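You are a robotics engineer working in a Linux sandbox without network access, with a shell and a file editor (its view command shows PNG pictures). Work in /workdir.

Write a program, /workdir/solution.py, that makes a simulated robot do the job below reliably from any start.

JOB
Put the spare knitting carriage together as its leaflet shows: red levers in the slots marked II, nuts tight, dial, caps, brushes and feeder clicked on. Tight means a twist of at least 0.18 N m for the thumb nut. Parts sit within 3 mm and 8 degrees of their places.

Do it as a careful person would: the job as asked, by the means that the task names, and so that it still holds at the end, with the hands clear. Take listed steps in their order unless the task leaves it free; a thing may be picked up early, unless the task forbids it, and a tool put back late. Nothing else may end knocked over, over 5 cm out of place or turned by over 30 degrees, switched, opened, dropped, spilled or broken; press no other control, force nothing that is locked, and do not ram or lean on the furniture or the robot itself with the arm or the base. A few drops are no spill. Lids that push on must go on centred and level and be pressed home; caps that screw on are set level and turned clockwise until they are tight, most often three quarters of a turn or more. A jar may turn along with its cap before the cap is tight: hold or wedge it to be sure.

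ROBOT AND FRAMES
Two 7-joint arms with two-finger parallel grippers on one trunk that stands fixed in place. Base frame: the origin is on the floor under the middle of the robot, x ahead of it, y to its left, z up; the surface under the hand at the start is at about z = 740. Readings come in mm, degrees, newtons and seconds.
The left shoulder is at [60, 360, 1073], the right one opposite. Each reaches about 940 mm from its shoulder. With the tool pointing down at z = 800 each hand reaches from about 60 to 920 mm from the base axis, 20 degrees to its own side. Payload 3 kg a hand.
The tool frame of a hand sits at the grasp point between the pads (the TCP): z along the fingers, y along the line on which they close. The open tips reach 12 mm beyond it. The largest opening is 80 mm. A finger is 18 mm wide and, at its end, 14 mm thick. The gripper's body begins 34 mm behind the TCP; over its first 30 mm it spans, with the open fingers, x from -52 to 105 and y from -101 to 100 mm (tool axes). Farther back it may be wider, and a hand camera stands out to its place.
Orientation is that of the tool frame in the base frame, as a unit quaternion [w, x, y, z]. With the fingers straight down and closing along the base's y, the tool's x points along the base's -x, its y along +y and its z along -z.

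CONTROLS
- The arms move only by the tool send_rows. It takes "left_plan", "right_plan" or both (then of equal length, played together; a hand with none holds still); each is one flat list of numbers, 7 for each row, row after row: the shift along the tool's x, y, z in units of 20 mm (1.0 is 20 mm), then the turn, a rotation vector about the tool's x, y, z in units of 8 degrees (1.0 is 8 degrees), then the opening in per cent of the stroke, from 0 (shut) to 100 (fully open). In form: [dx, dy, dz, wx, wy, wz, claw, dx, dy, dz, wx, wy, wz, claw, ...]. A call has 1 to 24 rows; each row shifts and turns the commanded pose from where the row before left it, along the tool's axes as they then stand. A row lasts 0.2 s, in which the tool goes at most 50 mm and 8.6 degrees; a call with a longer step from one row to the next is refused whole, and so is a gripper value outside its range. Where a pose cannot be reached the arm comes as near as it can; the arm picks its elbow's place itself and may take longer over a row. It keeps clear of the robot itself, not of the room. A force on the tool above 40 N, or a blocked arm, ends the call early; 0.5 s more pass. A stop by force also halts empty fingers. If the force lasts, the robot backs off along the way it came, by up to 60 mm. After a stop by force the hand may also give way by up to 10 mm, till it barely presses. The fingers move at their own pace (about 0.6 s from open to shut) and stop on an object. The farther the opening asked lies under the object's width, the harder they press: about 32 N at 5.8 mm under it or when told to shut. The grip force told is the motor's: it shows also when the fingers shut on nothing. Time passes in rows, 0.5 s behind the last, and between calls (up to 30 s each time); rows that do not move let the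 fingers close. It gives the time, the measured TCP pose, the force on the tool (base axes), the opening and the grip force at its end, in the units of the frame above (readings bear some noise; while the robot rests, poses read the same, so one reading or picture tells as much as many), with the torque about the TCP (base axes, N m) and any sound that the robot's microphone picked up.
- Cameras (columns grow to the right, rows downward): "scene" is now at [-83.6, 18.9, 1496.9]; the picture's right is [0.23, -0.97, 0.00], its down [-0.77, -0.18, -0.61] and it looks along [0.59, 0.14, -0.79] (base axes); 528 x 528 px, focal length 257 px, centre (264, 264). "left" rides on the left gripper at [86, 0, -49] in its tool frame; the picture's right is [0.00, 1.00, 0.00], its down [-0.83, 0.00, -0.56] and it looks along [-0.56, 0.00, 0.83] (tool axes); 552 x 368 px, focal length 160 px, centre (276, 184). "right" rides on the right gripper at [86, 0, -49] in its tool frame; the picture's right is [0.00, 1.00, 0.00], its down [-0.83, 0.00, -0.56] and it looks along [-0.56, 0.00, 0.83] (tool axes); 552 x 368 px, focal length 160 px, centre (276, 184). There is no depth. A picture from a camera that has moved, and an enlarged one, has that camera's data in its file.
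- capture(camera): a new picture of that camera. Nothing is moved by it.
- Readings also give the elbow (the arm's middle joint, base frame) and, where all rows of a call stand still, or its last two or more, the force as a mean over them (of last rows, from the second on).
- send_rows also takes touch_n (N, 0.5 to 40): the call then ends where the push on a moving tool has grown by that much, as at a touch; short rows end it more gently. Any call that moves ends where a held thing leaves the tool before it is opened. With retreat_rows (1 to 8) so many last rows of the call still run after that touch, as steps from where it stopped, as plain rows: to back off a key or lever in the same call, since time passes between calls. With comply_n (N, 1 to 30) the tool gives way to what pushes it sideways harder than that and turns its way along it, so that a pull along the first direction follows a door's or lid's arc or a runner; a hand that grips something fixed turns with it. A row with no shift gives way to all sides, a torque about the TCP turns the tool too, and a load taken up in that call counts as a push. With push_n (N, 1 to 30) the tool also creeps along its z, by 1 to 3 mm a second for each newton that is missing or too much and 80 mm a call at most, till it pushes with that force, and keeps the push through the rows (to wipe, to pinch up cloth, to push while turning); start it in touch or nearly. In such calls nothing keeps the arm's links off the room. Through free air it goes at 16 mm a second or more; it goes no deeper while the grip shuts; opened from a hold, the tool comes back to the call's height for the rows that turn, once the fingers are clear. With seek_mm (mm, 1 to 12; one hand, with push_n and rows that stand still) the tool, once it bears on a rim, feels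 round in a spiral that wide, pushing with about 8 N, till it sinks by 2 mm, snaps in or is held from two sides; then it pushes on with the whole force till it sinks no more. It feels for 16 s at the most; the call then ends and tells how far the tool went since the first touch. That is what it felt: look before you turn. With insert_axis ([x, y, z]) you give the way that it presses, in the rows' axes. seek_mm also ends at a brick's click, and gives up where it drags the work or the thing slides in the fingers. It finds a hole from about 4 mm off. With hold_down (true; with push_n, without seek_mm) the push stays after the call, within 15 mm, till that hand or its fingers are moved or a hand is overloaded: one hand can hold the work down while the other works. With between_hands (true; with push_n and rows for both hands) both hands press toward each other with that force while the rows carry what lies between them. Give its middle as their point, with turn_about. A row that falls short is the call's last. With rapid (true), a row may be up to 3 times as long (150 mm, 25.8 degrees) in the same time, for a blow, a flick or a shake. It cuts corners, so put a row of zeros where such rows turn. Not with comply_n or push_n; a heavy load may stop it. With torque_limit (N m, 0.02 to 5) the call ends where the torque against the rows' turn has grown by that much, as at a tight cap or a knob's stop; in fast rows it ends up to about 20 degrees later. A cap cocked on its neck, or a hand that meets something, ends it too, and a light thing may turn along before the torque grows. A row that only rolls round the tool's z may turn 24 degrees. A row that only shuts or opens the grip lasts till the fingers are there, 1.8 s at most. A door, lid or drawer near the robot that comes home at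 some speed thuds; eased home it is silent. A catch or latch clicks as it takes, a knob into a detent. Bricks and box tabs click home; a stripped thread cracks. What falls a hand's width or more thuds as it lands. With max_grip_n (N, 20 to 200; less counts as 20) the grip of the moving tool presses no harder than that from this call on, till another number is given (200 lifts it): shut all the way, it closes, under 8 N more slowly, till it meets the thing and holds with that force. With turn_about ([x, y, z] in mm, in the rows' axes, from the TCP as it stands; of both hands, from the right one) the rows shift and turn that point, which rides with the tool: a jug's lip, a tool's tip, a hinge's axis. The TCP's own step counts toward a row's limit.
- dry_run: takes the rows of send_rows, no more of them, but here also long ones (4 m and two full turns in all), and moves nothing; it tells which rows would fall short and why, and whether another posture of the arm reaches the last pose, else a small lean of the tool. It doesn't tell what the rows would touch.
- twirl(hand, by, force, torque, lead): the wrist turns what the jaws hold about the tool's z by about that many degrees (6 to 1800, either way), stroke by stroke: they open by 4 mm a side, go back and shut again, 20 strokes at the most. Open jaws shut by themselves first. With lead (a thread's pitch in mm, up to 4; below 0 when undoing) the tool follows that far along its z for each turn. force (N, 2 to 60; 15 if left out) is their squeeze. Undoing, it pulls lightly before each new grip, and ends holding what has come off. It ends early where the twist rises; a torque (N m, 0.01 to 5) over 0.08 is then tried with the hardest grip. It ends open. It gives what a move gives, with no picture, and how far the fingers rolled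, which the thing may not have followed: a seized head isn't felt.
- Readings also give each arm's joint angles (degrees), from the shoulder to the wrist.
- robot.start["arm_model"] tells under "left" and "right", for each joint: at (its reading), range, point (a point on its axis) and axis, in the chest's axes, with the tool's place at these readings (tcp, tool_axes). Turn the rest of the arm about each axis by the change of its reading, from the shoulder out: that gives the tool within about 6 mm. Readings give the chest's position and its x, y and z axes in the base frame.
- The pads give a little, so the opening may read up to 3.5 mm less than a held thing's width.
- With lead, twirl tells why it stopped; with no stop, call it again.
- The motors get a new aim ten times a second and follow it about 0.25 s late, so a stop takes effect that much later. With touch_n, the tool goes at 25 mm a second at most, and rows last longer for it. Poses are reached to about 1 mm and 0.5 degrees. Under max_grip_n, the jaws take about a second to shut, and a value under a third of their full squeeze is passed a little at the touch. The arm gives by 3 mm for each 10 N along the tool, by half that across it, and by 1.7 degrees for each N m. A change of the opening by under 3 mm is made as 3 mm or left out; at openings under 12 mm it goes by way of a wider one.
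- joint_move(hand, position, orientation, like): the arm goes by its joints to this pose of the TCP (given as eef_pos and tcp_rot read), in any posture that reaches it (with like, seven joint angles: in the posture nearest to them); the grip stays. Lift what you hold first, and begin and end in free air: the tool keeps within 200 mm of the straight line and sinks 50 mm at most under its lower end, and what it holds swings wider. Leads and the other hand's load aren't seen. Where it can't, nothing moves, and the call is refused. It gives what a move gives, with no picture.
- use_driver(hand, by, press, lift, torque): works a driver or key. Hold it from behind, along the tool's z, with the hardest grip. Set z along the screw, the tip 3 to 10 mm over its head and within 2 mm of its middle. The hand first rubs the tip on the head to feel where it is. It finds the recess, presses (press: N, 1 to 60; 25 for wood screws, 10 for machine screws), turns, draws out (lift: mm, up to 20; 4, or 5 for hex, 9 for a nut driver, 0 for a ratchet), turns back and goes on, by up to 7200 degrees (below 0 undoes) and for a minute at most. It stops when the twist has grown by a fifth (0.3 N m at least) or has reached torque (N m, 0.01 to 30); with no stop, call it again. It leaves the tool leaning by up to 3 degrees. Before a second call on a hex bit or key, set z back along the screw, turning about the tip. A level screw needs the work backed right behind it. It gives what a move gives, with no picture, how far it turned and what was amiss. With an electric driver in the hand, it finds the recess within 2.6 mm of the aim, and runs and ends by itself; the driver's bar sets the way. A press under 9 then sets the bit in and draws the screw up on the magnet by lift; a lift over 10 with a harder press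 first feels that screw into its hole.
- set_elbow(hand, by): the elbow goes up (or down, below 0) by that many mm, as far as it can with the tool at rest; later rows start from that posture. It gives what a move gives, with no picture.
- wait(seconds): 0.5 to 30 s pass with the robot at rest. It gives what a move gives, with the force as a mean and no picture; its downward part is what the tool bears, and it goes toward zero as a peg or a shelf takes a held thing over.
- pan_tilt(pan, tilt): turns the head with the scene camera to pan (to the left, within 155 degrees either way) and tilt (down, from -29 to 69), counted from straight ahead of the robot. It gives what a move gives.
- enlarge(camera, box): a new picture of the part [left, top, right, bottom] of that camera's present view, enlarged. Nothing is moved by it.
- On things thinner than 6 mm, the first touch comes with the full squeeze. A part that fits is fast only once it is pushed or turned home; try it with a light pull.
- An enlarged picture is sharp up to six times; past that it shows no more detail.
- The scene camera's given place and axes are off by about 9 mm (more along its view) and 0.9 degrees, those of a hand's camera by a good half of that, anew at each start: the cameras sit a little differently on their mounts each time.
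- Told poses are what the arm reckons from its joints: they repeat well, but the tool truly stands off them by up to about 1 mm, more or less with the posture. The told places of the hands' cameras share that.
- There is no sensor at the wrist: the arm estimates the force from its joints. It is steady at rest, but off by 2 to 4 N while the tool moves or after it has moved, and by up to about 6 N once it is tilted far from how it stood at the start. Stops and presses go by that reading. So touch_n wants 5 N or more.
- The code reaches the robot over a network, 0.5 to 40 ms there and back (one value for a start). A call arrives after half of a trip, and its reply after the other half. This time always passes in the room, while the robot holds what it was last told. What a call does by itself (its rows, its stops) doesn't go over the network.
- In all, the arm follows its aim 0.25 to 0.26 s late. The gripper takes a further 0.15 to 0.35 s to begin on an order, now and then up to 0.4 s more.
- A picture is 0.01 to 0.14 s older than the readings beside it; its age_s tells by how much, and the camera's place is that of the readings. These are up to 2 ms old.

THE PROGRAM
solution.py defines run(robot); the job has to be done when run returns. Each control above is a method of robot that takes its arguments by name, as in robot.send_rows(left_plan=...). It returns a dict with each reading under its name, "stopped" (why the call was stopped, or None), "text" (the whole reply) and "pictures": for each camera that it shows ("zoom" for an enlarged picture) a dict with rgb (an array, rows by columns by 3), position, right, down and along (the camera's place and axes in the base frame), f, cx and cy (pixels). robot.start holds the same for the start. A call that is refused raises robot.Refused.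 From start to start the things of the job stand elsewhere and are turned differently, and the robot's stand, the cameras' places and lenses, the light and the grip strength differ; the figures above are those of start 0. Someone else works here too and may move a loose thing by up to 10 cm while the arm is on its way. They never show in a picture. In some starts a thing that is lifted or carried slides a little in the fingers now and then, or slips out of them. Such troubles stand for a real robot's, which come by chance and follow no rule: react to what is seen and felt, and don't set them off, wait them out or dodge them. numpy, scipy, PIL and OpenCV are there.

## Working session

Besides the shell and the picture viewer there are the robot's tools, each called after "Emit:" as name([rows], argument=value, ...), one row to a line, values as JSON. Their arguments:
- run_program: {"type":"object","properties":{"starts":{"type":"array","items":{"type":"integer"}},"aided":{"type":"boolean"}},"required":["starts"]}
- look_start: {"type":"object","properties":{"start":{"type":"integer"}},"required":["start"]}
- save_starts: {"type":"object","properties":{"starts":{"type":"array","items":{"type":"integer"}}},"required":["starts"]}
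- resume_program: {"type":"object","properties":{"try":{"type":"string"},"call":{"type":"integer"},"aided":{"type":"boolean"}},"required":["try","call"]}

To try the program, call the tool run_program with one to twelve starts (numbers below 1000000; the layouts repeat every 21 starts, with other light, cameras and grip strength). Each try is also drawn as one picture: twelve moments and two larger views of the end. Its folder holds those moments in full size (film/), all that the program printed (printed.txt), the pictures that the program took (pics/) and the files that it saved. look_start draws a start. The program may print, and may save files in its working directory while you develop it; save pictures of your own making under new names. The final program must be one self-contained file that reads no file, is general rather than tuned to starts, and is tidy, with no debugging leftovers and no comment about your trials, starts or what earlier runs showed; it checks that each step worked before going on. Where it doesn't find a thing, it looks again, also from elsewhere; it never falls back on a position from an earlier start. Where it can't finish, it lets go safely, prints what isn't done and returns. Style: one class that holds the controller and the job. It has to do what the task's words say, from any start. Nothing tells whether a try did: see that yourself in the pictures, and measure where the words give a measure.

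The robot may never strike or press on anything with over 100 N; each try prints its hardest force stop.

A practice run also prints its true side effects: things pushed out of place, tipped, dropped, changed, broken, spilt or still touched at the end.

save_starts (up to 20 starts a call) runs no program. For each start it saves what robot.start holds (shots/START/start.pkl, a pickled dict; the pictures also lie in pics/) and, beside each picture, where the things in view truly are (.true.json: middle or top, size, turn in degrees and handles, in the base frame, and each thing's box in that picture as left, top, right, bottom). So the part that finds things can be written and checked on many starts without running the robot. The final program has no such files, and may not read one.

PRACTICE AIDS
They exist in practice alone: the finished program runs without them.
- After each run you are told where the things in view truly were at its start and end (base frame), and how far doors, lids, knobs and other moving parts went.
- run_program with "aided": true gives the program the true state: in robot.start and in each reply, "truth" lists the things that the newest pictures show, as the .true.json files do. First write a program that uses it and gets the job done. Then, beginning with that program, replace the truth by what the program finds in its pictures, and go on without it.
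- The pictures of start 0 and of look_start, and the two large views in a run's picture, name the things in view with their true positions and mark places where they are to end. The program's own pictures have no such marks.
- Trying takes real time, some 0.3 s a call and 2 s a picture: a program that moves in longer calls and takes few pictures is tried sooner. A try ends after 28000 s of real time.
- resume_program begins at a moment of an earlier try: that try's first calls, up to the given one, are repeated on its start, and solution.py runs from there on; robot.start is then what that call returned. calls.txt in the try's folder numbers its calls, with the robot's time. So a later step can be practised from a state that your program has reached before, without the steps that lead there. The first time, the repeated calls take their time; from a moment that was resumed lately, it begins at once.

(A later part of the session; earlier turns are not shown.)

```bash
cd /workdir && sed -n 341,680p src/e_job.py
```

```text
        thing, hand, entry = plan['thing'], plan['hand'], step['entry']
        self.travel(hand, lifted(plan['goal'] @ inv(thing['held']), entry + 12 + KINDS[thing['kind']]['sag']))
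        self.check_hold(hand, thing)
        thing['pose'] = self.tcp(hand) @ thing['held']
        plan['goal'] = self.check_carriage(hand, plan['goal'], thing)
        goal = self.check_pin(hand, plan['goal'], step['pin'], thing) if step['pin'] else plan['goal']
        seat = goal @ inv(thing['held'])
        if self.fits(hand, seat, plan['width'] + RELEASE - 2, self.surroundings(thing), -1) == np.inf:
            raise Trouble(f"the {thing['kind']} sits badly in the fingers")

        def went_in():
            note('down', self.tcp(hand)[:3, 3] - seat[:3, 3], 'F', self.now[hand + '_contact_force'], 'w', self.width(hand), brief(self.now))  #DEV
            x, y, z = (self.tcp(hand) - seat)[:3, 3]
            return np.hypot(x, y) < (5.5 if step['pin'] else 3.5) and z < (3.5 if step['how'] == 'click' else 1.8)

        if not self.move(hand, [lifted(seat, entry + 18), lifted(seat, entry + 4)], 5, touch_n=12):
            # The joints lag a little behind their aim; the last stretch allows for that.
            lag = 0.6 * (self.tcp(hand) - seat)[:2, 3] + 0.4 * unit((seat[:3, 3] - shoulder(hand))[:2])
            self.move(hand, [pose((*-lag, z)) @ seat for z in (entry + 1.5, -1.5)], 2, touch_n=9)
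        if seek and not went_in() and self.tcp(hand)[2, 3] < seat[2, 3] + entry + 3:
            self.send(hand, self.still(hand, 10), push_n=10, seek_mm=seek)
        if went_in():
            if step['how'] != 'click':
                return True
            for force in (24, 32):
                if 'snap' not in self.heard:
                    self.move(hand, [at_height(self.aim[hand], seat[2, 3] - 14)], 1.5, touch_n=force)
                    went_in()  #DEV
        if step['how'] == 'click' and 'snap' in self.heard:
            return True
        self.move(hand, [lifted(self.aim[hand], entry + 8)], 4)
        return False

    def push_sinker_back(self, hand):
        """Takes the held sinker plate to the rear of its play, where its flange is clear of the nuts."""
        self.move(hand, [pose(apply(self.base, (2.5, 0, 0.5)) - self.base[:3, 3]) @ self.tcp(hand)], 1)
        note('pushed', self.now[hand + '_contact_force'])  #DEV

    def insert(self, plan, step):
        """Fits the held thing, lets go of it and looks at how it sits."""
        thing, hand, self.heard = plan['thing'], plan['hand'], ''
        with self.trying(hand, plan['goal'] @ plan['hold']):
            if not any(self.engage(plan, step, seek) for seek in (0, 3, 5)):
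                raise Trouble(f"the {thing['kind']} did not go into its place")
        if thing['kind'] == 'sinker plate':
            self.push_sinker_back(hand)
        self.let_go(plan['width'] + RELEASE)
        goal, shape = plan['goal'], KINDS[thing['kind']]['shape']
        view = self.photograph(hand, cloud_of(dict(thing, pose=goal)), 8, self.fitted)
        T, share = self.refine([view], shape, goal, (2, 2, 0.05, 0.05, 0.05, 2), (2.5, 1.5, 1, 0.7))
        note('seated', (T - goal)[:2, 3], turn_of(inv(goal) @ T)[2], 'share', share, 'score', self.score([view], thing['kind'], T)[0])  #DEV
        seen = share > 0.5 and misplacement(thing['kind'], T, goal) < 0.6
        thing.update(pose=between(goal, T, 0.7 * seen), step=step, doubtful=not seen and step['how'] != 'click')
        self.loose = without(self.loose, thing)
        self.fitted.append(thing)

    # ------------------------------------------------------------ the nuts

    def reach_for_nut(self, nut):
        """Takes open fingers down round a nut. Gives the hand and the angle through which it is free to turn."""
        axis = np.array([*nut['pose'][:2, 3], self.base[2, 3] + NUT_TIPS + 12])
        grids, options = self.surroundings(nut), []
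        for hand in HANDS:
            yaws = middle_yaw(hand, axis) + np.arange(-150, 151, 5)
            for free, run in itertools.groupby(
                    yaws, lambda yaw: self.fits(hand, hand_pose(axis, yaw), NUT_CLEAR, grids, 0.3) < np.inf):
                run = list(run)
                if free:
                    options.append((hand, min(np.ptp(run) - 16, 138), np.mean(run)))
        hand, span, yaw = max(options, key=lambda option: option[1] + 40 * (option[0] == 'left'), default=(None, 0, 0))
        if span < 40:
            raise Trouble('there is no room to turn a nut')
        start = hand_pose(axis, yaw + span / 2)
        note('stroke', hand, span, 'from', yaw + span / 2)  #DEV
        self.use(hand)
        self.claw[hand] = NUT_CLEAR
        self.travel(hand, lifted(start, 40))
        if self.move(hand, [lifted(start, 24), start], 3, touch_n=9):
            self.rise(hand, 45)
            self.measure_nut(hand, nut)
            raise Trouble('the fingers met a nut')
        return hand, span

    def turn_nut(self, hand, span, turns, opening):
        """Turns a nut stroke by stroke with the fingers at this opening; clockwise, if the turns are positive."""
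        start, count = self.aim[hand], int(np.ceil(abs(turns) * 360 / span))
        angle = abs(turns) * 360 / count
        forth, back = (opening, NUT_CLEAR) if turns > 0 else (NUT_CLEAR, opening)
        for _ in range(count):
            if self.send(hand, rolls(angle, forth) + rolls(-angle, back) + rolls(0, NUT_CLEAR) * (turns < 0)):
                note('stroke stopped', brief(self.now))  #DEV
                self.set_claw(hand, NUT_CLEAR)
                self.move(hand, [start])

    def measure_nut(self, hand, nut):
        """Looks at a nut from above it, and gives how far it stands over its seat."""
        seat = lifted(self.place_of(nut['step']), -THREAD)
        seat[:3, :3] = nut['pose'][:3, :3]
        view = self.photograph(hand, cloud_of(nut), 10, without(self.fitted, nut))
        found = [self.refine([view], KINDS['nut']['shape'], lifted(seat, z), (0.7, 0.7, 1.5, 0.05, 0.05, 0.05),
                             (1.5, 1, 0.7)) for z in (0, THREAD / 2, THREAD)]
        nut['pose'] = max(found, key=lambda option: option[1])[0]
        note('nut at', nut['pose'][:3, 3] - seat[:3, 3], [(T[2, 3] - seat[2, 3], share) for T, share in found])  #DEV
        return nut['pose'][2, 3] - seat[2, 3]

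    def run_down(self, nut):
        """Turns a nut down to just over its seat. If it is caught on the sinker plate's flange, it is eased back."""
        hand, span = self.reach_for_nut(nut)
        self.turn_nut(hand, span, THREAD - 0.7, NUT_LIGHT)
        self.rise(hand, 55)
        nut['down'] = self.measure_nut(hand, nut) < THREAD / 2
        if not nut['down']:
            nut['caught'] = True
            raise Trouble('a nut did not run down')

    def free_nut(self, nut):
        """Eases a nut off the sinker plate's flange, and pushes the plate back."""
        hand, span = self.reach_for_nut(nut)
        self.turn_nut(hand, span, -0.7, 0)
        self.rise(hand, 55)
        nut['caught'] = False
        plate = next(thing for thing in self.fitted if thing['kind'] == 'sinker plate')
        for plan in itertools.islice(self.pick_ups(plate, self.surroundings(plate), False), 1):
            hand, at = plan['hand'], plan['start'] @ plan['hold']
            self.use(hand)
            self.claw[hand] = plan['opening']
            self.travel(hand, lifted(at, 40))
            if not self.move(hand, [lifted(at, 24), lifted(at, 1)], 3, touch_n=9):
                self.set_claw(hand, 0)
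                self.push_sinker_back(hand)
                self.set_claw(hand, plan['opening'])
            self.rise(hand, 55)

    def twist_reached(self, hand, span):
        """Makes one slow stroke with the full grip, and gives the twist that the nut has taken."""
        def readings(count, opening):
            for _ in range(count):
                self.send(hand, rolls(span / 24, opening)[1:])
                yield self.now[hand + '_wrist_torque'][2]

        start, idle = self.aim[hand], list(readings(5, NUT_CLEAR))
        self.set_claw(hand, 0)
        twists = list(readings(19, 0))
        note('twist', np.mean(sorted(twists)[-3:]) - np.mean(idle), 'idle', idle, twists, 'F', self.now[hand + '_contact_force'], self.now[hand + '_grip_force'], self.heard)  #DEV
        self.set_claw(hand, NUT_CLEAR)
        self.move(hand, [start])
        return np.mean(sorted(twists)[-3:]) - np.mean(idle)

    def tighten(self, nut):
        """Turns a nut on till two strokes in a row show that it is tight, and looks that it is down on its seat."""
        hand, span = self.reach_for_nut(nut)
        tight = False
        for turns in (0.7, 0.5, 1, 1.5):
            self.turn_nut(hand, span, turns, NUT_LIGHT)
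            tight = all(self.twist_reached(hand, span) > TIGHT for _ in range(2))
            if tight:
                break
        self.rise(hand, 55)
        nut['down'] = self.measure_nut(hand, nut) < THREAD / 2
        nut['tight'], nut['caught'] = tight and nut['down'], not nut['down']
        if not nut['tight']:
            raise Trouble('a nut did not get tight')

    # ------------------------------------------------------------ the job

    def uncovered(self):
        """The fitted parts that only lie in their places, with nothing on them."""
        return [thing for k, thing in enumerate(self.fitted) if thing['step']['how'] == 'lay'
                and not any(overlap(thing, later) for later in self.fitted[k + 1:])]

    def make_room(self, thing):
        """Has the part that hems a thing in most closely taken away first. True if there is one to be lifted."""
        def gap(other):
            apart = np.linalg.norm(cloud_of(other)[::3, None, :2] - cloud_of(thing)[::3, :2], axis=2).min()
            beneath = cv2.pointPolygonTest(footprint(other), middle_of(thing)[:2].tolist(), False) > 0
            return np.inf if beneath else apart + 15 * other.get('shifted', 0)

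        other = min(without(self.loose + self.uncovered(), thing), key=gap, default=None)
        thing.update(astray=True, pushes=0)
        if not other or gap(other) > 30:
            return False
        note('MAKE ROOM for', thing['kind'], 'by', other['kind'], gap(other), 'fitted' * ('step' in other))  #DEV
        other.pop('step', None)
        other['shifted'] = other.get('shifted', 0) + 1
        other['in the way'] = True
        self.fitted, self.loose = without(self.fitted, other), [other] + without(self.loose, other)
        return True

    def push(self, plan):
        """Pushes or draws a thing, if its pose is from a close look; in any case it is looked for afterwards."""
        thing, hand, start, drawing = plan['thing'], plan['hand'], plan['start'], plan['opening'] > 0
        thing['astray'] = True
        note('PUSH', thing['kind'], hand, 'located', thing.get('located'), 'cost', plan['cost'], start[:3, 3], plan['stroke'], 'up', thing['pose'][:3, 2])  #DEV
        if not thing.pop('located', False) or thing.get('pushes', 0) > 1 and self.make_room(thing):
            return
        thing['pushes'] = thing.get('pushes', 0) + 1
        self.use(hand)
        self.claw[hand] = plan['opening']
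        self.shunned.append((hand, start))
        self.travel(hand, lifted(start, 40))
        touched = self.move(hand, [lifted(start, 24), lifted(start, -4 * drawing)], 2, touch_n=8)
        if drawing or not touched:
            self.move(hand, [pose(plan['stroke']) @ self.aim[hand]], 2, touch_n=9)
            note('pushed to', self.tcp(hand)[:3, 3], brief(self.now))  #DEV
            self.move(hand, [between(self.aim[hand], start, 0.15)], 2)
        self.rise(hand, 50)
        self.doubt_neighbours(thing)

    def carry_out(self, plan, step=None):
        if 'stroke' in plan:
            return self.push(plan)
        note('MOVE', len(self.fitted), plan['thing']['kind'], 'fetch' if plan['fetching'] else 'fit', plan['hand'], 'cost', plan['cost'], np.array(plan['angles']), 'from', plan['start'][:3, 3], 'to', plan['goal'][:3, 3], 'tilts', tilt_of(plan['start']), tilt_of(plan['goal']))  #DEV
        if not self.grasp(plan):
            return
        if plan['fetching']:
            self.put_down(plan)
        else:
            self.insert(plan, step)

    def fit(self, step):
        """Makes the next move toward fitting a step's part."""
        if not any(thing['kind'] == step['kind'] for thing in self.loose):
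            self.find(step['kind'])
        things = [thing for thing in self.loose if thing['kind'] == step['kind']]
        plan = min((self.plan_with_neighbours(thing, self.place_of(step)) for thing in things), key=cost_of)
        if plan:
            self.carry_out(plan, step)
        elif not any(self.make_room(thing) for thing in things):
            raise Trouble(f"the fingers cannot get at the {step['kind']}")

    def clear_away(self, thing):
        plan = self.plan_with_neighbours(thing, None)
        if plan:
            self.carry_out(plan)
        else:
            thing['in the way'] = self.over_base(thing) and self.make_room(thing)

    def check_fitted(self, thing):
        """Takes a second look at a fitted part, and counts it as loose again if it is found out of its place."""
        place = thing['pose']
        if self.locate(thing, (0, 80, -80)) and misplacement(thing['kind'], thing['pose'], place) > 1.2:
            note('TROUBLE misplaced', thing['kind'], (thing['pose'] - place)[:3, 3], tilt_of(thing['pose']))  #DEV
            self.fitted = without(self.fitted, thing)
            self.loose.append({'kind': thing['kind'], 'pose': thing['pose'], 'in the way': True})
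        thing.update(pose=place, doubtful=False)

    def doubt_neighbours(self, thing):
        """Notes which of the parts that only lie in their places a thing may have hit."""
        for other in self.uncovered():
            near = np.linalg.norm((middle_of(other) - middle_of(thing))[:2]) < 40 + KINDS[thing['kind']]['size'] / 2
            if near and other['step']['entry'] < 5:
                other['doubtful'] = True

    def after_knock(self):
        thing = self.carrying['thing']
        thing['pose'] = self.tcp(self.carrying['hand']) @ thing['held']
        self.doubt_neighbours(thing)

    def after_drop(self):
        self.after_knock()
        plan, self.carrying = self.carrying, None
        plan['thing']['astray'] = True
        self.rise(plan['hand'], 45)

    def tasks(self):
        """Yields what remains to be done, in order, as words with a method and its subject."""
        if self.carrying:
            yield f"put down the {self.carrying['thing']['kind']}", self.put_down, self.carrying
        for flag, words, method, things in (('astray', 'find', self.search, self.loose),
                                            ('in the way', 'clear away', self.clear_away, self.loose),
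                                            ('doubtful', 'check', self.check_fitted, self.fitted)):
            yield from ((f"{words} the {thing['kind']}", method, thing) for thing in things if thing.get(flag))
        nuts = []
        for step in self.steps:
            thing = next((thing for thing in self.fitted if thing['step'] is step), {})
            if not thing:
                yield f"fit a {step['kind']}", self.fit, step
            if step['how'] == 'screw':
                nuts.append(thing)
                if not thing.get('down'):
                    yield 'run a nut down', self.free_nut if thing.get('caught') else self.run_down, thing
                if len(nuts) == 2:
                    yield from (('tighten a nut', self.tighten, nut) for nut in nuts if not nut.get('tight'))

    def assemble(self):
        """Takes up task after task. One that goes wrong is taken up again, as long as the job gets on."""
        efforts = collections.Counter()
        while task := next(self.tasks(), None):
            checkpoint(self)  #DEV
            words, method, subject = task
            efforts[len(self.fitted)] += 1
            if efforts[len(self.fitted)] > PATIENCE:
                raise Trouble(f'there seems to be no way to {words}')
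            try:
                method(subject)
            except Dropped as dropped:
                note('DROPPED', dropped, self.tcp(self.carrying['hand'])[:3, 3])  #DEV
                self.after_drop()
            except (Trouble, self.robot.Refused) as trouble:
                note('TROUBLE', words, '-', trouble)  #DEV
                efforts[len(self.fitted)] += isinstance(trouble, Missing) * PATIENCE // 4
                if self.carrying:
                    self.after_knock()

    def clear_hands(self):
        """Sets down whatever is still held, and takes both hands away from the work."""
        failures = Trouble, Dropped, self.robot.Refused
        if self.carrying:
            with contextlib.suppress(*failures):
                self.put_down(self.carrying)
        for hand in HANDS:
            with contextlib.suppress(*failures):
                if self.leaflet is not None:
                    self.park(hand)

    def run(self):
        try:
            self.survey()
            note('base', self.base[:3, 3], yaw_of(self.base), 'leaflet', (inv(self.base) @ self.leaflet)[:3, 3], yaw_of(self.leaflet))  #DEV
            note('stock', len(self.loose), ' '.join(f"{t['kind']}({t['pose'][0, 3]:.0f},{t['pose'][1, 3]:.0f})" for t in self.loose))  #DEV
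            self.mark_the_rear()
            self.assemble()
        except (Trouble, self.robot.Refused) as trouble:
            print(f'Giving up: {trouble}.')
        finally:
            self.clear_hands()
        undone = [words for words, _, _ in self.tasks()]
        print('Not done: ' + ', '.join(undone) + '.' if undone else 'The carriage is put together.')


def run(robot):
    Job(robot).run()
```

```bash
cd /workdir && cat dev/t_state.py && cat dev/x_drop.py && ls runs/034_start77 | grep state | tr '\n' ' ' && grep -E "MOVE|INJECT|TROUBLE|LOCATED|PUSH|LOST|bad grasp|MAKE ROOM" runs/034_start77/notes.txt | tail -40 | cut -c1-220
```

```text
"""python3 dev/t_state.py RUN:N ...: what the planner would do in a saved state."""
import sys, pickle, glob, time; sys.path.insert(0,'/workdir/dev')
from replay import *
G=load(); globals().update(G)
for a in sys.argv[1:]:
    r,n=a.split(':')
    j=Job.__new__(Job); vars(j).update(pickle.load(open(f'/workdir/runs/{r}/state{int(n):03d}.pkl','rb')))
    def show(plan, step=None):
        t=plan['thing']; print('  ', t['kind'], 'tilt', round(tilt_of(t['pose'])), apply(inv(j.base), middle_of(t)).round(), plan['hand'], 'cost', round(plan['cost']), end=' ')
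        if 'stroke' in plan: print('PUSH', plan['opening'], plan['start'][:3,3], plan['stroke'], 'up', t['pose'][:3,2])
        else: print('fetch' if plan['fetching'] else 'fit', np.round(plan['angles']), 'to', plan['goal'][:3,3].round(), 'yaw change', round(wrap(yaw_of(plan['goal']@plan['hold'])-yaw_of(plan['start']@plan['hold']))))
    j.carry_out=show
    words, method, subject = next(j.tasks()); print(a, words); t0=time.time()
    try: method(subject)
    except (Trouble, AttributeError) as e: print('  ', repr(e))
    print('   time', round(time.time()-t0,1))
_STATE['limit'] = 4500
_RNG = dict()


def inject(job, hand, path, load):
    """Practice only: lets the part go on its way, to try the recovery."""
    rng = _RNG.setdefault('rng', np.random.default_rng(int(abs(job.base[0, 3] * 1e4)) % 100000 + SEED))
    if not load or load.get('injected') or len(path) < 8 or rng.random() > CHANCE.get(load["kind"], 0.45):
        return
    load['injected'] = True
    k = max(3, int(len(path) * rng.uniform(0.35, 1.0)) - 3)
    up, pitch = rng.uniform(0, 16), rng.uniform(-16, 16)
    big = KINDS[load['kind']]['size'] > 100
    bent = [lifted(T, up) @ pose(turn=(0, pitch * (0.3 if big else 1), 0)) for T in path[k:k + 5]]
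    if not job.in_reach(hand, path[:k] + bent):
        return
    job.move(hand, path[:k:2] + [lifted(path[k], up), bent[0]], 25)
    note('INJECT', load['kind'], 'at', apply(inv(job.base), job.tcp(hand)[:3, 3]), 'pitch', pitch)
    job.claw[hand] = min(80, job.width(hand) + 10)
    job.send(hand, job.still(hand, 1) + job.rows(hand, bent[1:], 25))
    job.set_claw(hand, 0)
    raise Dropped('injected')


SEED, CHANCE = 0, {'cover': 0.3, 'ring': 0.3, 'sinker plate': 0.4}
state045.pkl state067.pkl state085.pkl state1010.pkl state1017.pkl state103.pkl state1035.pkl state1042.pkl state1059.pkl state1066.pkl state1083.pkl state1090.pkl state1106.pkl state1113.pkl state1129.pkl state1137.pkl state1153.pkl state1169.pkl state1185.pkl state119.pkl state133.pkl state147.pkl state162.pkl state180.pkl state184.pkl state197.pkl state212.pkl state228.pkl state230.pkl state244.pkl state260.pkl state275.pkl state292.pkl state311.pkl state325.pkl state344.pkl state354.pkl state371.pkl state378.pkl state394.pkl state408.pkl state424.pkl state442.pkl state460.pkl state478.pkl state497.pkl state514.pkl state530.pkl state549.pkl state565.pkl state609.pkl state622.pkl state636.pkl state652.pkl state668.pkl state682.pkl state698.pkl state716.pkl state731.pkl state748.pkl state767.pkl state773.pkl state790.pkl state817.pkl state835.pkl state855.pkl state869.pkl state884.pkl state900.pkl state907.pkl state923.pkl state930.pkl state946.pkl state962.pkl state965.pkl state972.pkl state987.pkl state994.pkl 716 1629s MOVE 8 tripper fetch right cost 16.46 [0 0 0] from [649.50 -219.23 739.49] to [643.78 -162.91 739.49] tilts 0.01 0.00
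731 1655s MOVE 8 tripper fit left cost 5.59 [0 0 0] from [643.78 -162.91 739.49] to [707.32 199.14 785.48] tilts 0.00 0.02
744 1675s INJECT tripper at [27.49 -237.57 44.37] pitch 3.71
767 1724s LOCATED tripper 0.82 tilt 0.83 yaw 50.84 [671.65 -32.31 748.49]
767 1724s MOVE 8 tripper fit left cost 11.44 [0 0 0] from [666.60 -38.51 739.49] to [707.32 199.14 785.48] tilts 0.00 0.02
790 1786s LOCATED tripper 1.00 tilt 0.13 yaw 52.04 [695.46 -103.38 748.49]
790 1786s MOVE 8 tripper fit left cost 7.02 [0 0 0] from [690.54 -109.69 739.49] to [707.32 199.14 785.48] tilts 0.00 0.02
817 1829s MOVE 9 ring fit left cost 0.98 [0 0 0] from [449.18 -92.22 739.50] to [638.39 200.18 785.49] tilts 0.02 0.02
835 1858s MOVE 10 dial fit left cost 0.91 [0 0 0] from [379.66 -196.53 739.49] to [638.49 199.24 793.49] tilts 0.01 0.02
855 1888s MOVE 11 handle fetch left cost 40.45 [-15 -35 8] from [893.34 515.83 739.51] to [695.00 570.00 739.49] tilts 0.02 0.00
869 1917s MOVE 11 handle fit left cost 1.70 [0 0 0] from [695.00 570.00 739.49] to [674.56 199.35 785.48] tilts 0.00 0.02
880 1932s INJECT handle at [37.97 28.23 132.13] pitch -9.11
900 1978s LOCATED handle 0.78 tilt 94.69 yaw -143.13 [715.65 222.46 796.11]
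900 1978s PUSH handle left located True cost 180.80 [719.61 126.42 816.22] [-3.20 26.59 0.00] up [0.80 0.60 -0.08]
923 2048s LOCATED handle 0.80 tilt 94.77 yaw -142.91 [715.81 222.66 795.86]
923 2048s PUSH handle left located True cost 182.81 [696.68 129.67 816.05] [3.73 26.86 0.00] up [0.79 0.60 -0.08]
946 2117s LOCATED handle 0.80 tilt 94.80 yaw -142.90 [715.82 222.73 796.00]
946 2117s PUSH handle left located True cost 184.37 [720.92 120.74 816.18] [-3.31 26.60 0.00] up [0.79 0.60 -0.08]
946 2117s MAKE ROOM for handle by tripper 6.95 fitted
962 2171s LOCATED handle 0.79 tilt 94.73 yaw -142.88 [715.81 222.79 795.59]
962 2171s MOVE 10 tripper fetch left cost 40.18 [0 0 0 0 5] from [707.88 198.89 785.48] to [437.00 195.01 739.49] tilts 0.02 0.00
965 2194s PUSH tripper left located True cost 186.18 [701.92 222.22 808.94] [17.25 -19.45 -0.00] up [0.00 0.00 1.00]
987 2245s LOCATED tripper 0.93 tilt 52.43 yaw -0.57 [720.74 197.63 791.14]
987 2245s PUSH tripper left located True cost 217.32 [699.90 225.99 815.77] [14.37 -25.30 0.00] up [0.79 -0.01 0.61]
1010 2326s LOCATED tripper 0.92 tilt 53.30 yaw -0.25 [720.57 197.53 791.47]
1010 2326s PUSH tripper left located True cost 215.25 [708.25 226.95 816.13] [6.95 -26.48 0.00] up [0.80 -0.00 0.60]
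1035 2417s LOCATED tripper 0.93 tilt 51.42 yaw -1.97 [720.46 197.36 791.70]
1035 2417s PUSH tripper left located True cost 212.63 [732.42 225.11 816.23] [-15.69 -25.11 0.00] up [0.78 -0.03 0.62]
1059 2510s LOCATED tripper 0.93 tilt 52.82 yaw -0.17 [720.60 197.43 791.69]
1059 2510s PUSH tripper left located True cost 217.84 [709.68 220.99 816.32] [6.93 -26.47 0.00] up [0.80 -0.00 0.60]
1083 2594s LOCATED tripper 0.93 tilt 53.84 yaw -2.18 [720.87 197.23 791.28]
1083 2594s PUSH tripper left located True cost 221.34 [684.80 207.54 816.06] [31.14 -10.24 0.00] up [0.81 -0.05 0.59]
1106 2682s LOCATED tripper 0.90 tilt 94.66 yaw -5.15 [725.78 196.56 790.57]
1106 2682s PUSH handle left located True cost 175.72 [619.05 255.42 815.71] [24.68 -10.41 -0.00] up [0.79 0.60 -0.08]
1129 2767s LOCATED handle 0.78 tilt 94.82 yaw -142.57 [717.71 220.18 795.78]
1129 2767s PUSH tripper left located True cost 228.07 [703.11 218.06 813.35] [21.80 -15.37 0.00] up [0.99 -0.09 -0.08]
1153 2846s LOCATED tripper 0.79 tilt 89.78 yaw 34.75 [745.66 214.35 748.51]
1169 2915s LOCATED tripper 0.83 tilt 89.20 yaw 122.33 [745.67 214.55 748.55]
1185 2985s LOCATED tripper 0.84 tilt 89.03 yaw 90.00 [745.78 214.38 748.56]
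1201 3041s LOCATED tripper 0.84 tilt 88.99 yaw 96.75 [745.74 214.44 748.56]
```

```bash
cd /workdir && sed -n 286,338p src/d_job.py; cat src/z_dev.py
```

```text
    def refine(self, views, shape, T, sigma, reaches, count=250):
        """A shape's pose, fitted to the pictures from a guess, and the share of its edges that they confirm."""
        cameras = [inv(self.camera(view)) for view in views]
        change, shares = fit_edges(views, shape, lambda x: [C @ nudged(T, x) for C in cameras], sigma, reaches, count)
        return nudged(T, change), float(np.mean(shares))

    def pinpoint(self, view, shape, T, *settings):
        """Refines a pose in one picture; if that confirms little, also from guesses a few mm to each side."""
        first = self.refine([view], shape, T, *settings)
        if first[1] > 0.65:
            return first
        others = [self.refine([view], shape, pose((x, y, 0)) @ T, *settings) for x, y in circle(3, sides=6)]
        return max([first] + others, key=lambda option: option[1] + 0.1 * (option is first))

    # ------------------------------------------------------------ the first look round

    def overview(self, hand):
        """The table below and ahead of a hand that is held high, as one picture from above."""
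        x, y = self.tcp(hand)[:2, 3]
        views = [self.photograph(hand, ring(rect(*xs, *ys), self.table))
                 for xs in ((x - 130, x + 210), (x + 160, 1000)) for ys in ((y - 360, y + 30), (y - 30, y + 360))]
        if self.wood[hand] is None:
            self.wood[hand] = views[0]['wood'] = wood_of([view['rgb'] for view in views])
        return seen_from_above(views, ((round(x) - 150, 1060), (round(y) - 420, round(y) + 420)), self.table)

    def find_base(self):
        """Places the carriage base roughly, and gives the overviews in which it was found."""
        level = self.table + BASE_HEIGHT
        places = np.concatenate([grid_within(330, 4) + (650, 150, level + z) for z in (-14, 0, 14)])
        for viewpoints in OVERVIEWS:
            for hand, viewpoint in zip(HANDS, viewpoints):
                self.move(hand, [hand_pose(viewpoint, 0, -7)], 48)
            views = [self.overview(hand) for hand in HANDS]
            found = [(score, T, view) for view in views for score, T in search_shape(
                view, self.camera(view), BASE, None, places, 4, [flat(0, 0, 0, yaw) for yaw in range(-12, 13, 3)])]
            note('base scores', [f[0] for f in found])  #DEV
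            score, T, view = max(found, key=lambda f: f[0], default=(0, None, None))
            if score > 0.55:
                T = self.refine([view], BASE, T, (4, 4, 5, 0.05, 0.05, 2), (4, 2.5, 1.5))[0]
                self.base = flat(*T[:2, 3], level, yaw_of(T))
                return views
        raise Trouble('the carriage base was not found')

    def find_leaflet(self, views):
        """Places the leaflet, which stands behind the base."""
        shifts, found = grid_within(100, 3), []
        for yaw in range(-10, 11):
            T = self.base @ flat(170, 0, -BASE_HEIGHT, yaw)
            scores = sum(score_shifts(view, self.camera(view), LEAFLET_FOOT, T, shifts, 8, colour_mask(view, 'pale'))
                         for view in views)
            found.append((scores.max(), pose(shifts[scores.argmax()]) @ T))
        T = max(found, key=lambda f: f[0])[1]
        self.leaflet = self.refine(views, LEAFLET_FOOT, T, (4, 4, 0.1, 0.02, 0.02, 1), (5, 3, 2))[0]


# ================================================================ development only
import pickle, time, traceback
_STATE = dict(n=0, k=0, t=0.0, log=[], save=True)


def note(*items):
    def text(v):
        if isinstance(v, (float, np.floating)):
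            return f'{v:.2f}'
        if isinstance(v, (np.ndarray, list, tuple)):
            return '[' + ' '.join(text(u) for u in v) + ']'
        return str(v)
    line = ' '.join([f"{_STATE['n']:3d} {_STATE['t']:4.0f}s"] + [text(v) for v in items])
    if _STATE['save']:
        with open('notes.txt', 'a') as f:
            f.write(line + '\n')
    if not _STATE['save'] or str(items[0]).split()[0] in ('DROPPED', 'TROUBLE', 'ALL', 'EXCEPTION', 'REFUSED'):
        print(line[:60] + line[60:][-200:], flush=True)


def sounds(reply):
    return ' | '.join(l for l in reply['text'].split('\n') if not l.startswith(('t:', 'left_', 'right_', 'chest', 'head', 'stopped', 'left joints', 'right joints')))[:300]


def brief(reply):
    text = reply['stopped'] or ''
    return ('touch' if 'as much as was asked' in text else text[text.find(':') + 1:][:70]) + ' ' + sounds(reply)


class Recorder:
    def __init__(self, robot):
        self._robot, self.start, self.Refused = robot, robot.start, robot.Refused
        self._file = open('log.pkl', 'wb') if _STATE['save'] else None
        self._dump(('start', {}, robot.start))

    def _dump(self, item):
        if self._file:
            name, args, reply = item
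            if isinstance(reply, dict):
                reply = dict(reply, pictures={c: dict(p, rgb=cv2.imencode('.png', np.asarray(p['rgb'], np.uint8))[1]) for c, p in reply.get('pictures', {}).items()})
            pickle.dump((name, args, reply), self._file)
            self._file.flush()

    def __getattr__(self, name):
        def call(**args):
            _STATE['n'] += 1
            try:
                reply = getattr(self._robot, name)(**args)
            except self.Refused as e:
                self._dump((name, args, str(e)))
                note('REFUSED', name, e)
                raise
            _STATE['t'] = reply.get('t', _STATE['t'])
            self._dump((name, args, reply))
            return reply
        return call


_fit_edges, _make_view = fit_edges, make_view


def make_view(*args, **kw):
    return dict(_make_view(*args, **kw), n=_STATE['n'])


def fit_edges(views, shape, poses_of, sigma, reaches, count=250, first=None):
    x, shares = _fit_edges(views, shape, poses_of, sigma, reaches, count, first)
    for view, T, share in zip(views, poses_of(x), shares):
        if 'overlay' not in view:
            view['overlay'] = np.clip(view['rgb'], 0, 255).astype(np.uint8)[..., ::-1].copy()
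        im = view['overlay'] if view['rgb'].shape[0] > 400 else view['overlay'].copy()
        m = match_edges(view, shape, T, 0.6, count)
        for uv, found, s, scale in zip(m['uv'], m['found'], m['strength'], m['scale']):
            good = s > 0.012 and np.linalg.norm(uv - found) / scale < 2.2 * np.hypot(0.12, 0.4 / scale)
            cv2.circle(im, tuple(((uv - 0.5) * 8).astype(int).tolist()), 7, (0, 255, 0) if good else (255, 0, 255), -1, cv2.LINE_AA, 3)
        cv2.imwrite(f"{_STATE.get('dir', '.')}/f{view['n']:03d}.jpg", im, [cv2.IMWRITE_JPEG_QUALITY, 88])
    return x, shares


def inject(job, hand, path, load):
    pass


def checkpoint(job):
    if time.time() - _STATE.setdefault('began', time.time()) > _STATE.get('limit', 3600):
        raise SystemExit('dev time limit')
    if _STATE['save'] and _STATE.get('saved') != _STATE['n']:
        _STATE['saved'] = _STATE['n']
        state = {k: v for k, v in vars(job).items() if k not in ('robot', 'survey', 'mark_the_rear')}
        state['now'] = {k: v for k, v in job.now.items() if k not in ('pictures', 'arm_model')}
        state['lens'] = {h: dict(v, rgb=np.zeros(v['rgb'].shape[:2] + (0,))) for h, v in job.lens.items()}
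        pickle.dump(state, open(f"state{_STATE['n']:03d}.pkl", 'wb'))


RESUME = None


def run(robot):
    t0 = time.time()
    if RESUME:
        job = Job.__new__(Job)
        vars(job).update(pickle.loads(bytes.fromhex(RESUME[1])), robot=Recorder(robot))
        _STATE['n'] = RESUME[0]
    else:
        job = Job(Recorder(robot))
    try:
        if RESUME:
            job.survey = job.mark_the_rear = lambda: None
        job.run()
    except (Exception, SystemExit):
        note('EXCEPTION', traceback.format_exc()[-700:])
    note('END real', time.time() - t0, 'cpu', time.process_time())
    return job
```

```bash
cd /workdir && grep -nE "INJECT handle|leads handle|LOST|Giving" runs/034_start74/notes.txt | cut -c1-260 | head -30; ls runs/034_start74/ | grep -E "^f(74|75|76|77)" | tr '\n' ' '; cat dev/replay.py | head -60
```

```text
302:742 1547s INJECT handle at [74.90 117.74 121.21] pitch -9.80
304:755 1558s leads handle [[0.31 106.76 753.91 211.76 796.28] [0.19 7.03 784.51 254.66 759.28] [0.17 9.81 686.65 264.74 772.99] [0.14 11.55 836.07 203.44 771.89] [0.13 1.13 836.21 313.62 766.35] [0.10 97.34 830.90 142.55 768.72]]
305:764 1584s leads handle [[0.25 9.61 790.26 321.30 785.79] [0.21 3.60 759.22 216.17 801.15] [0.14 78.96 843.19 192.46 773.99] [0.12 10.74 748.21 146.70 820.56] [0.11 8.45 827.93 129.57 764.03] [0.08 8.65 845.41 249.00 763.02]]
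306:774 1613s leads handle [[0.33 17.57 840.38 239.23 756.97] [0.29 3.83 763.79 250.30 773.10] [0.27 16.52 828.15 165.38 768.76] [0.24 5.66 760.29 171.00 799.13] [0.12 17.87 865.07 199.34 801.81] [0.03 19.13 813.27 306.60 747.35]]
307:783 1638s leads handle [[0.30 1.82 769.97 213.18 790.43] [0.29 12.30 836.80 218.32 760.19] [0.25 4.46 723.71 261.36 774.91] [0.15 97.19 814.35 253.30 736.11] [0.14 6.96 704.99 178.04 796.35] [0.12 97.23 799.68 163.10 770.57]]
308:792 1663s leads handle [[0.26 3.93 768.79 250.86 782.88] [0.19 10.32 833.29 248.58 782.51] [0.14 112.56 845.72 203.28 781.86] [0.13 6.32 701.80 271.56 767.54] [0.09 2.62 831.07 318.06 774.51] [0.03 7.38 807.50 151.81 763.82]]
309:801 1689s leads handle [[0.31 91.69 763.83 216.83 797.60] [0.14 105.98 850.78 236.55 773.39] [0.13 5.52 788.08 259.69 760.17] [0.10 7.52 751.66 152.55 793.41] [0.09 9.79 835.98 163.72 761.56] [0.09 13.55 848.30 313.91 769.78]]
311:859 1851s leads handle [[0.35 98.28 742.10 219.96 804.82] [0.35 93.12 787.80 260.58 772.77] [0.15 3.84 854.37 209.23 770.35] [0.13 8.78 677.19 258.12 775.85] [0.11 92.57 840.28 135.01 766.96] [0.06 9.52 844.46 301.65 765.23]]
312:864 1878s leads handle [[0.46 7.86 717.51 251.69 802.49] [0.45 14.11 653.60 251.70 791.37]]
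313:869 1892s leads handle [[0.34 15.18 649.55 250.69 794.99] [0.32 15.15 708.38 257.72 813.65]]
314:869 1892s LOST handle [751.89 230.09 873.06]
316:878 1902s leads handle [[0.25 8.04 713.83 264.96 771.24] [0.22 3.33 781.62 254.20 764.75] [0.14 96.73 761.13 166.72 785.48] [0.11 1.60 839.39 246.87 778.55] [0.11 14.65 839.37 311.81 757.10] [0.10 2.77 856.95 148.06 762.67]]
317:887 1925s leads handle [[0.46 8.39 752.51 210.59 819.92] [0.15 79.24 845.21 194.66 770.43] [0.12 6.16 830.65 127.56 768.46] [0.10 9.59 747.10 149.88 799.94] [0.10 14.09 844.56 254.56 780.96] [0 0.00 787.89 322.09 765.88]]
318:891 1952s leads handle [[0.36 17.86 750.65 206.35 831.53]]
319:900 1957s leads handle [[0.27 5.31 768.13 210.05 773.96] [0.22 7.42 836.66 198.66 763.92] [0.16 5.57 848.19 295.84 759.11] [0.15 1.87 723.61 270.58 767.59] [0.15 98.89 792.34 101.44 761.15] [0.13 8.12 708.09 171.75 796.18]]
320:909 1980s leads handle [[0.39 11.46 831.33 248.43 784.53] [0.28 12.73 771.50 257.98 771.93] [0.12 7.88 848.06 151.87 770.16] [0.11 2.74 700.74 267.55 762.70] [0.08 3.97 831.30 317.80 773.12] [0 95.04 807.89 110.09 749.97]]
321:918 2004s leads handle [[0.39 4.43 741.47 214.45 829.59] [0.37 15.74 828.33 242.23 782.02] [0.27 7.10 756.56 352.91 785.26] [0.16 20.17 754.66 153.88 795.47] [0.16 15.81 768.24 265.82 774.54] [0.06 95.42 838.42 146.35 761.17]]
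323:976 2155s leads handle [[0.13 96.13 623.07 218.17 752.22] [0.13 8.74 861.57 208.46 762.54] [0.13 6.68 690.27 213.01 811.71] [0.10 82.61 782.47 196.36 774.07] [0.09 91.00 823.09 132.87 772.46] [0.09 84.18 860.20 250.72 768.34]]
324:981 2180s leads handle [[0.16 4.86 738.48 263.82 776.76] [0.13 16.19 657.58 237.16 757.49]]
325:991 2194s leads handle [[0.26 116.19 796.44 164.87 754.73] [0.21 11.28 765.21 249.96 782.48] [0.14 1.39 734.68 189.60 798.74] [0.11 8.15 716.85 282.26 763.13] [0.07 5.39 845.72 266.39 762.41] [0.06 3.71 839.26 211.48 769.98]]
326:991 2194s LOST handle [751.89 230.09 873.06]
328:1000 2215s leads handle [[0.21 5.20 782.38 253.50 764.13] [0.18 95.11 690.37 248.85 773.47] [0.13 114.75 846.36 193.26 777.27] [0.12 9.75 829.65 126.10 787.38] [0.12 1.78 779.40 187.48 777.18] [0.07 89.88 847.91 257.16 766.68]]
329:1009 2238s leads handle [[0.44 4.85 756.70 213.41 810.73] [0.29 14.01 755.20 108.41 809.54] [0.15 13.54 779.24 293.78 740.62] [0.12 101.13 859.48 190.95 813.10] [0.10 3.91 840.50 168.32 761.85] [0.06 2.81 846.01 249.73 769.19]]
330:1019 2264s leads handle [[0.30 2.62 764.12 251.93 781.31] [0.18 18.53 832.26 134.29 784.25] [0.13 3.33 739.25 183.73 788.63] [0.09 3.84 838.55 208.77 767.73] [0.06 101.85 877.92 279.69 829.64] [0.04 7.06 809.76 311.99 756.24]]
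331:1028 2285s leads handle [[0.33 8.94 837.80 215.97 768.76] [0.30 6.95 765.52 252.80 765.49] [0.29 2.21 769.16 209.07 785.18] [0.18 97.63 815.21 253.69 731.74] [0.16 98.62 790.78 95.71 751.38] [0.12 1.16 687.76 184.33 791.51]]
332:1037 2308s leads handle [[0.36 100.51 718.49 219.24 815.77] [0.27 3.72 768.46 250.75 783.61] [0.16 8.47 701.63 270.61 767.97] [0.12 100.49 844.21 240.91 770.86] [0.11 1.38 820.53 119.53 739.48] [0.09 4.27 831.12 317.84 773.26]]
333:1046 2331s leads handle [[0.36 99.39 751.27 215.23 798.80] [0.17 10.99 794.02 279.21 742.23] [0.12 9.13 748.31 144.15 800.89] [0.11 99.40 857.56 251.02 752.13] [0.08 2.70 865.63 190.40 782.14] [0.07 12.25 841.64 124.46 769.01]]
334:1103 2486s leads handle [[0.17 5.78 827.41 252.28 760.55] [0.15 2.21 687.80 213.58 813.25] [0.15 96.24 621.94 218.39 758.61] [0.14 7.57 782.49 188.50 787.45] [0.12 6.52 841.85 125.33 780.53] [0.10 7.52 859.53 209.48 762.08]]
335:1110 2510s leads handle [[0.47 13.59 651.30 251.29 793.92] [0.17 11.12 742.50 262.39 780.26] [0.13 2.11 646.44 193.40 784.67] [0.05 14.82 760.96 298.24 765.84]]
336:1114 2526s leads handle [[0.35 13.86 650.79 250.38 796.50]]
f750.jpg f751.jpg f752.jpg f753.jpg f754.jpg f755.jpg f759.jpg f760.jpg f761.jpg f762.jpg f763.jpg f764.jpg f769.jpg f770.jpg f771.jpg f772.jpg f773.jpg f774.jpg f778.jpg f779.jpg """python3 dev/replay.py RUN [own]: plays a run's recorded replies to the present sources (or the run's own solution)."""
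import sys, pickle, glob, os, numpy as np, cv2
np.set_printoptions(precision=2, suppress=True, linewidth=170)
def records(run):
    out=[]
    with open(f'{run}/log.pkl','rb') as f:
        while True:
            try: out.append(pickle.load(f))
            except Exception: return out
def full(reply):
    return dict(reply,pictures={c:dict(p,rgb=cv2.imdecode(p['rgb'],1)) for c,p in reply.get('pictures',{}).items()})
class Fake:
    class Refused(Exception): pass
    def __init__(s,run,upto=10**9): s.r=records(run)[:upto+1]; s.k=0; s.start=full(s.r[0][2])
    def __getattr__(s,name):
        def call(**a):
            s.k+=1
            if s.k>=len(s.r): raise SystemExit('end of record')
            n,_,rep=s.r[s.k]
            if n!=name: raise SystemExit(f'diverged at {s.k}: {name} vs recorded {n}')
            if isinstance(rep,str): raise s.Refused(rep)
            return full(rep)
        return call
def load(run=None):
    G={}
    if run: exec(compile(open(f'{run}/solution.py').read(),f'{run}/solution.py','exec'),G)
    else:
        src=''.join(open(f).read() for f in sorted(glob.glob('/workdir/src/[a-z]_*.py'))); open('/tmp/allz.py','w').write(src); exec(compile(src,'/tmp/allz.py','exec'),G)
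    os.makedirs('/tmp/rp',exist_ok=True); G['_STATE'].update(save=False,dir='/tmp/rp'); return G
if __name__=='__main__':
    run=sys.argv[1]; G=load(run if 'own' in sys.argv else None); G['run'](Fake(run))
```

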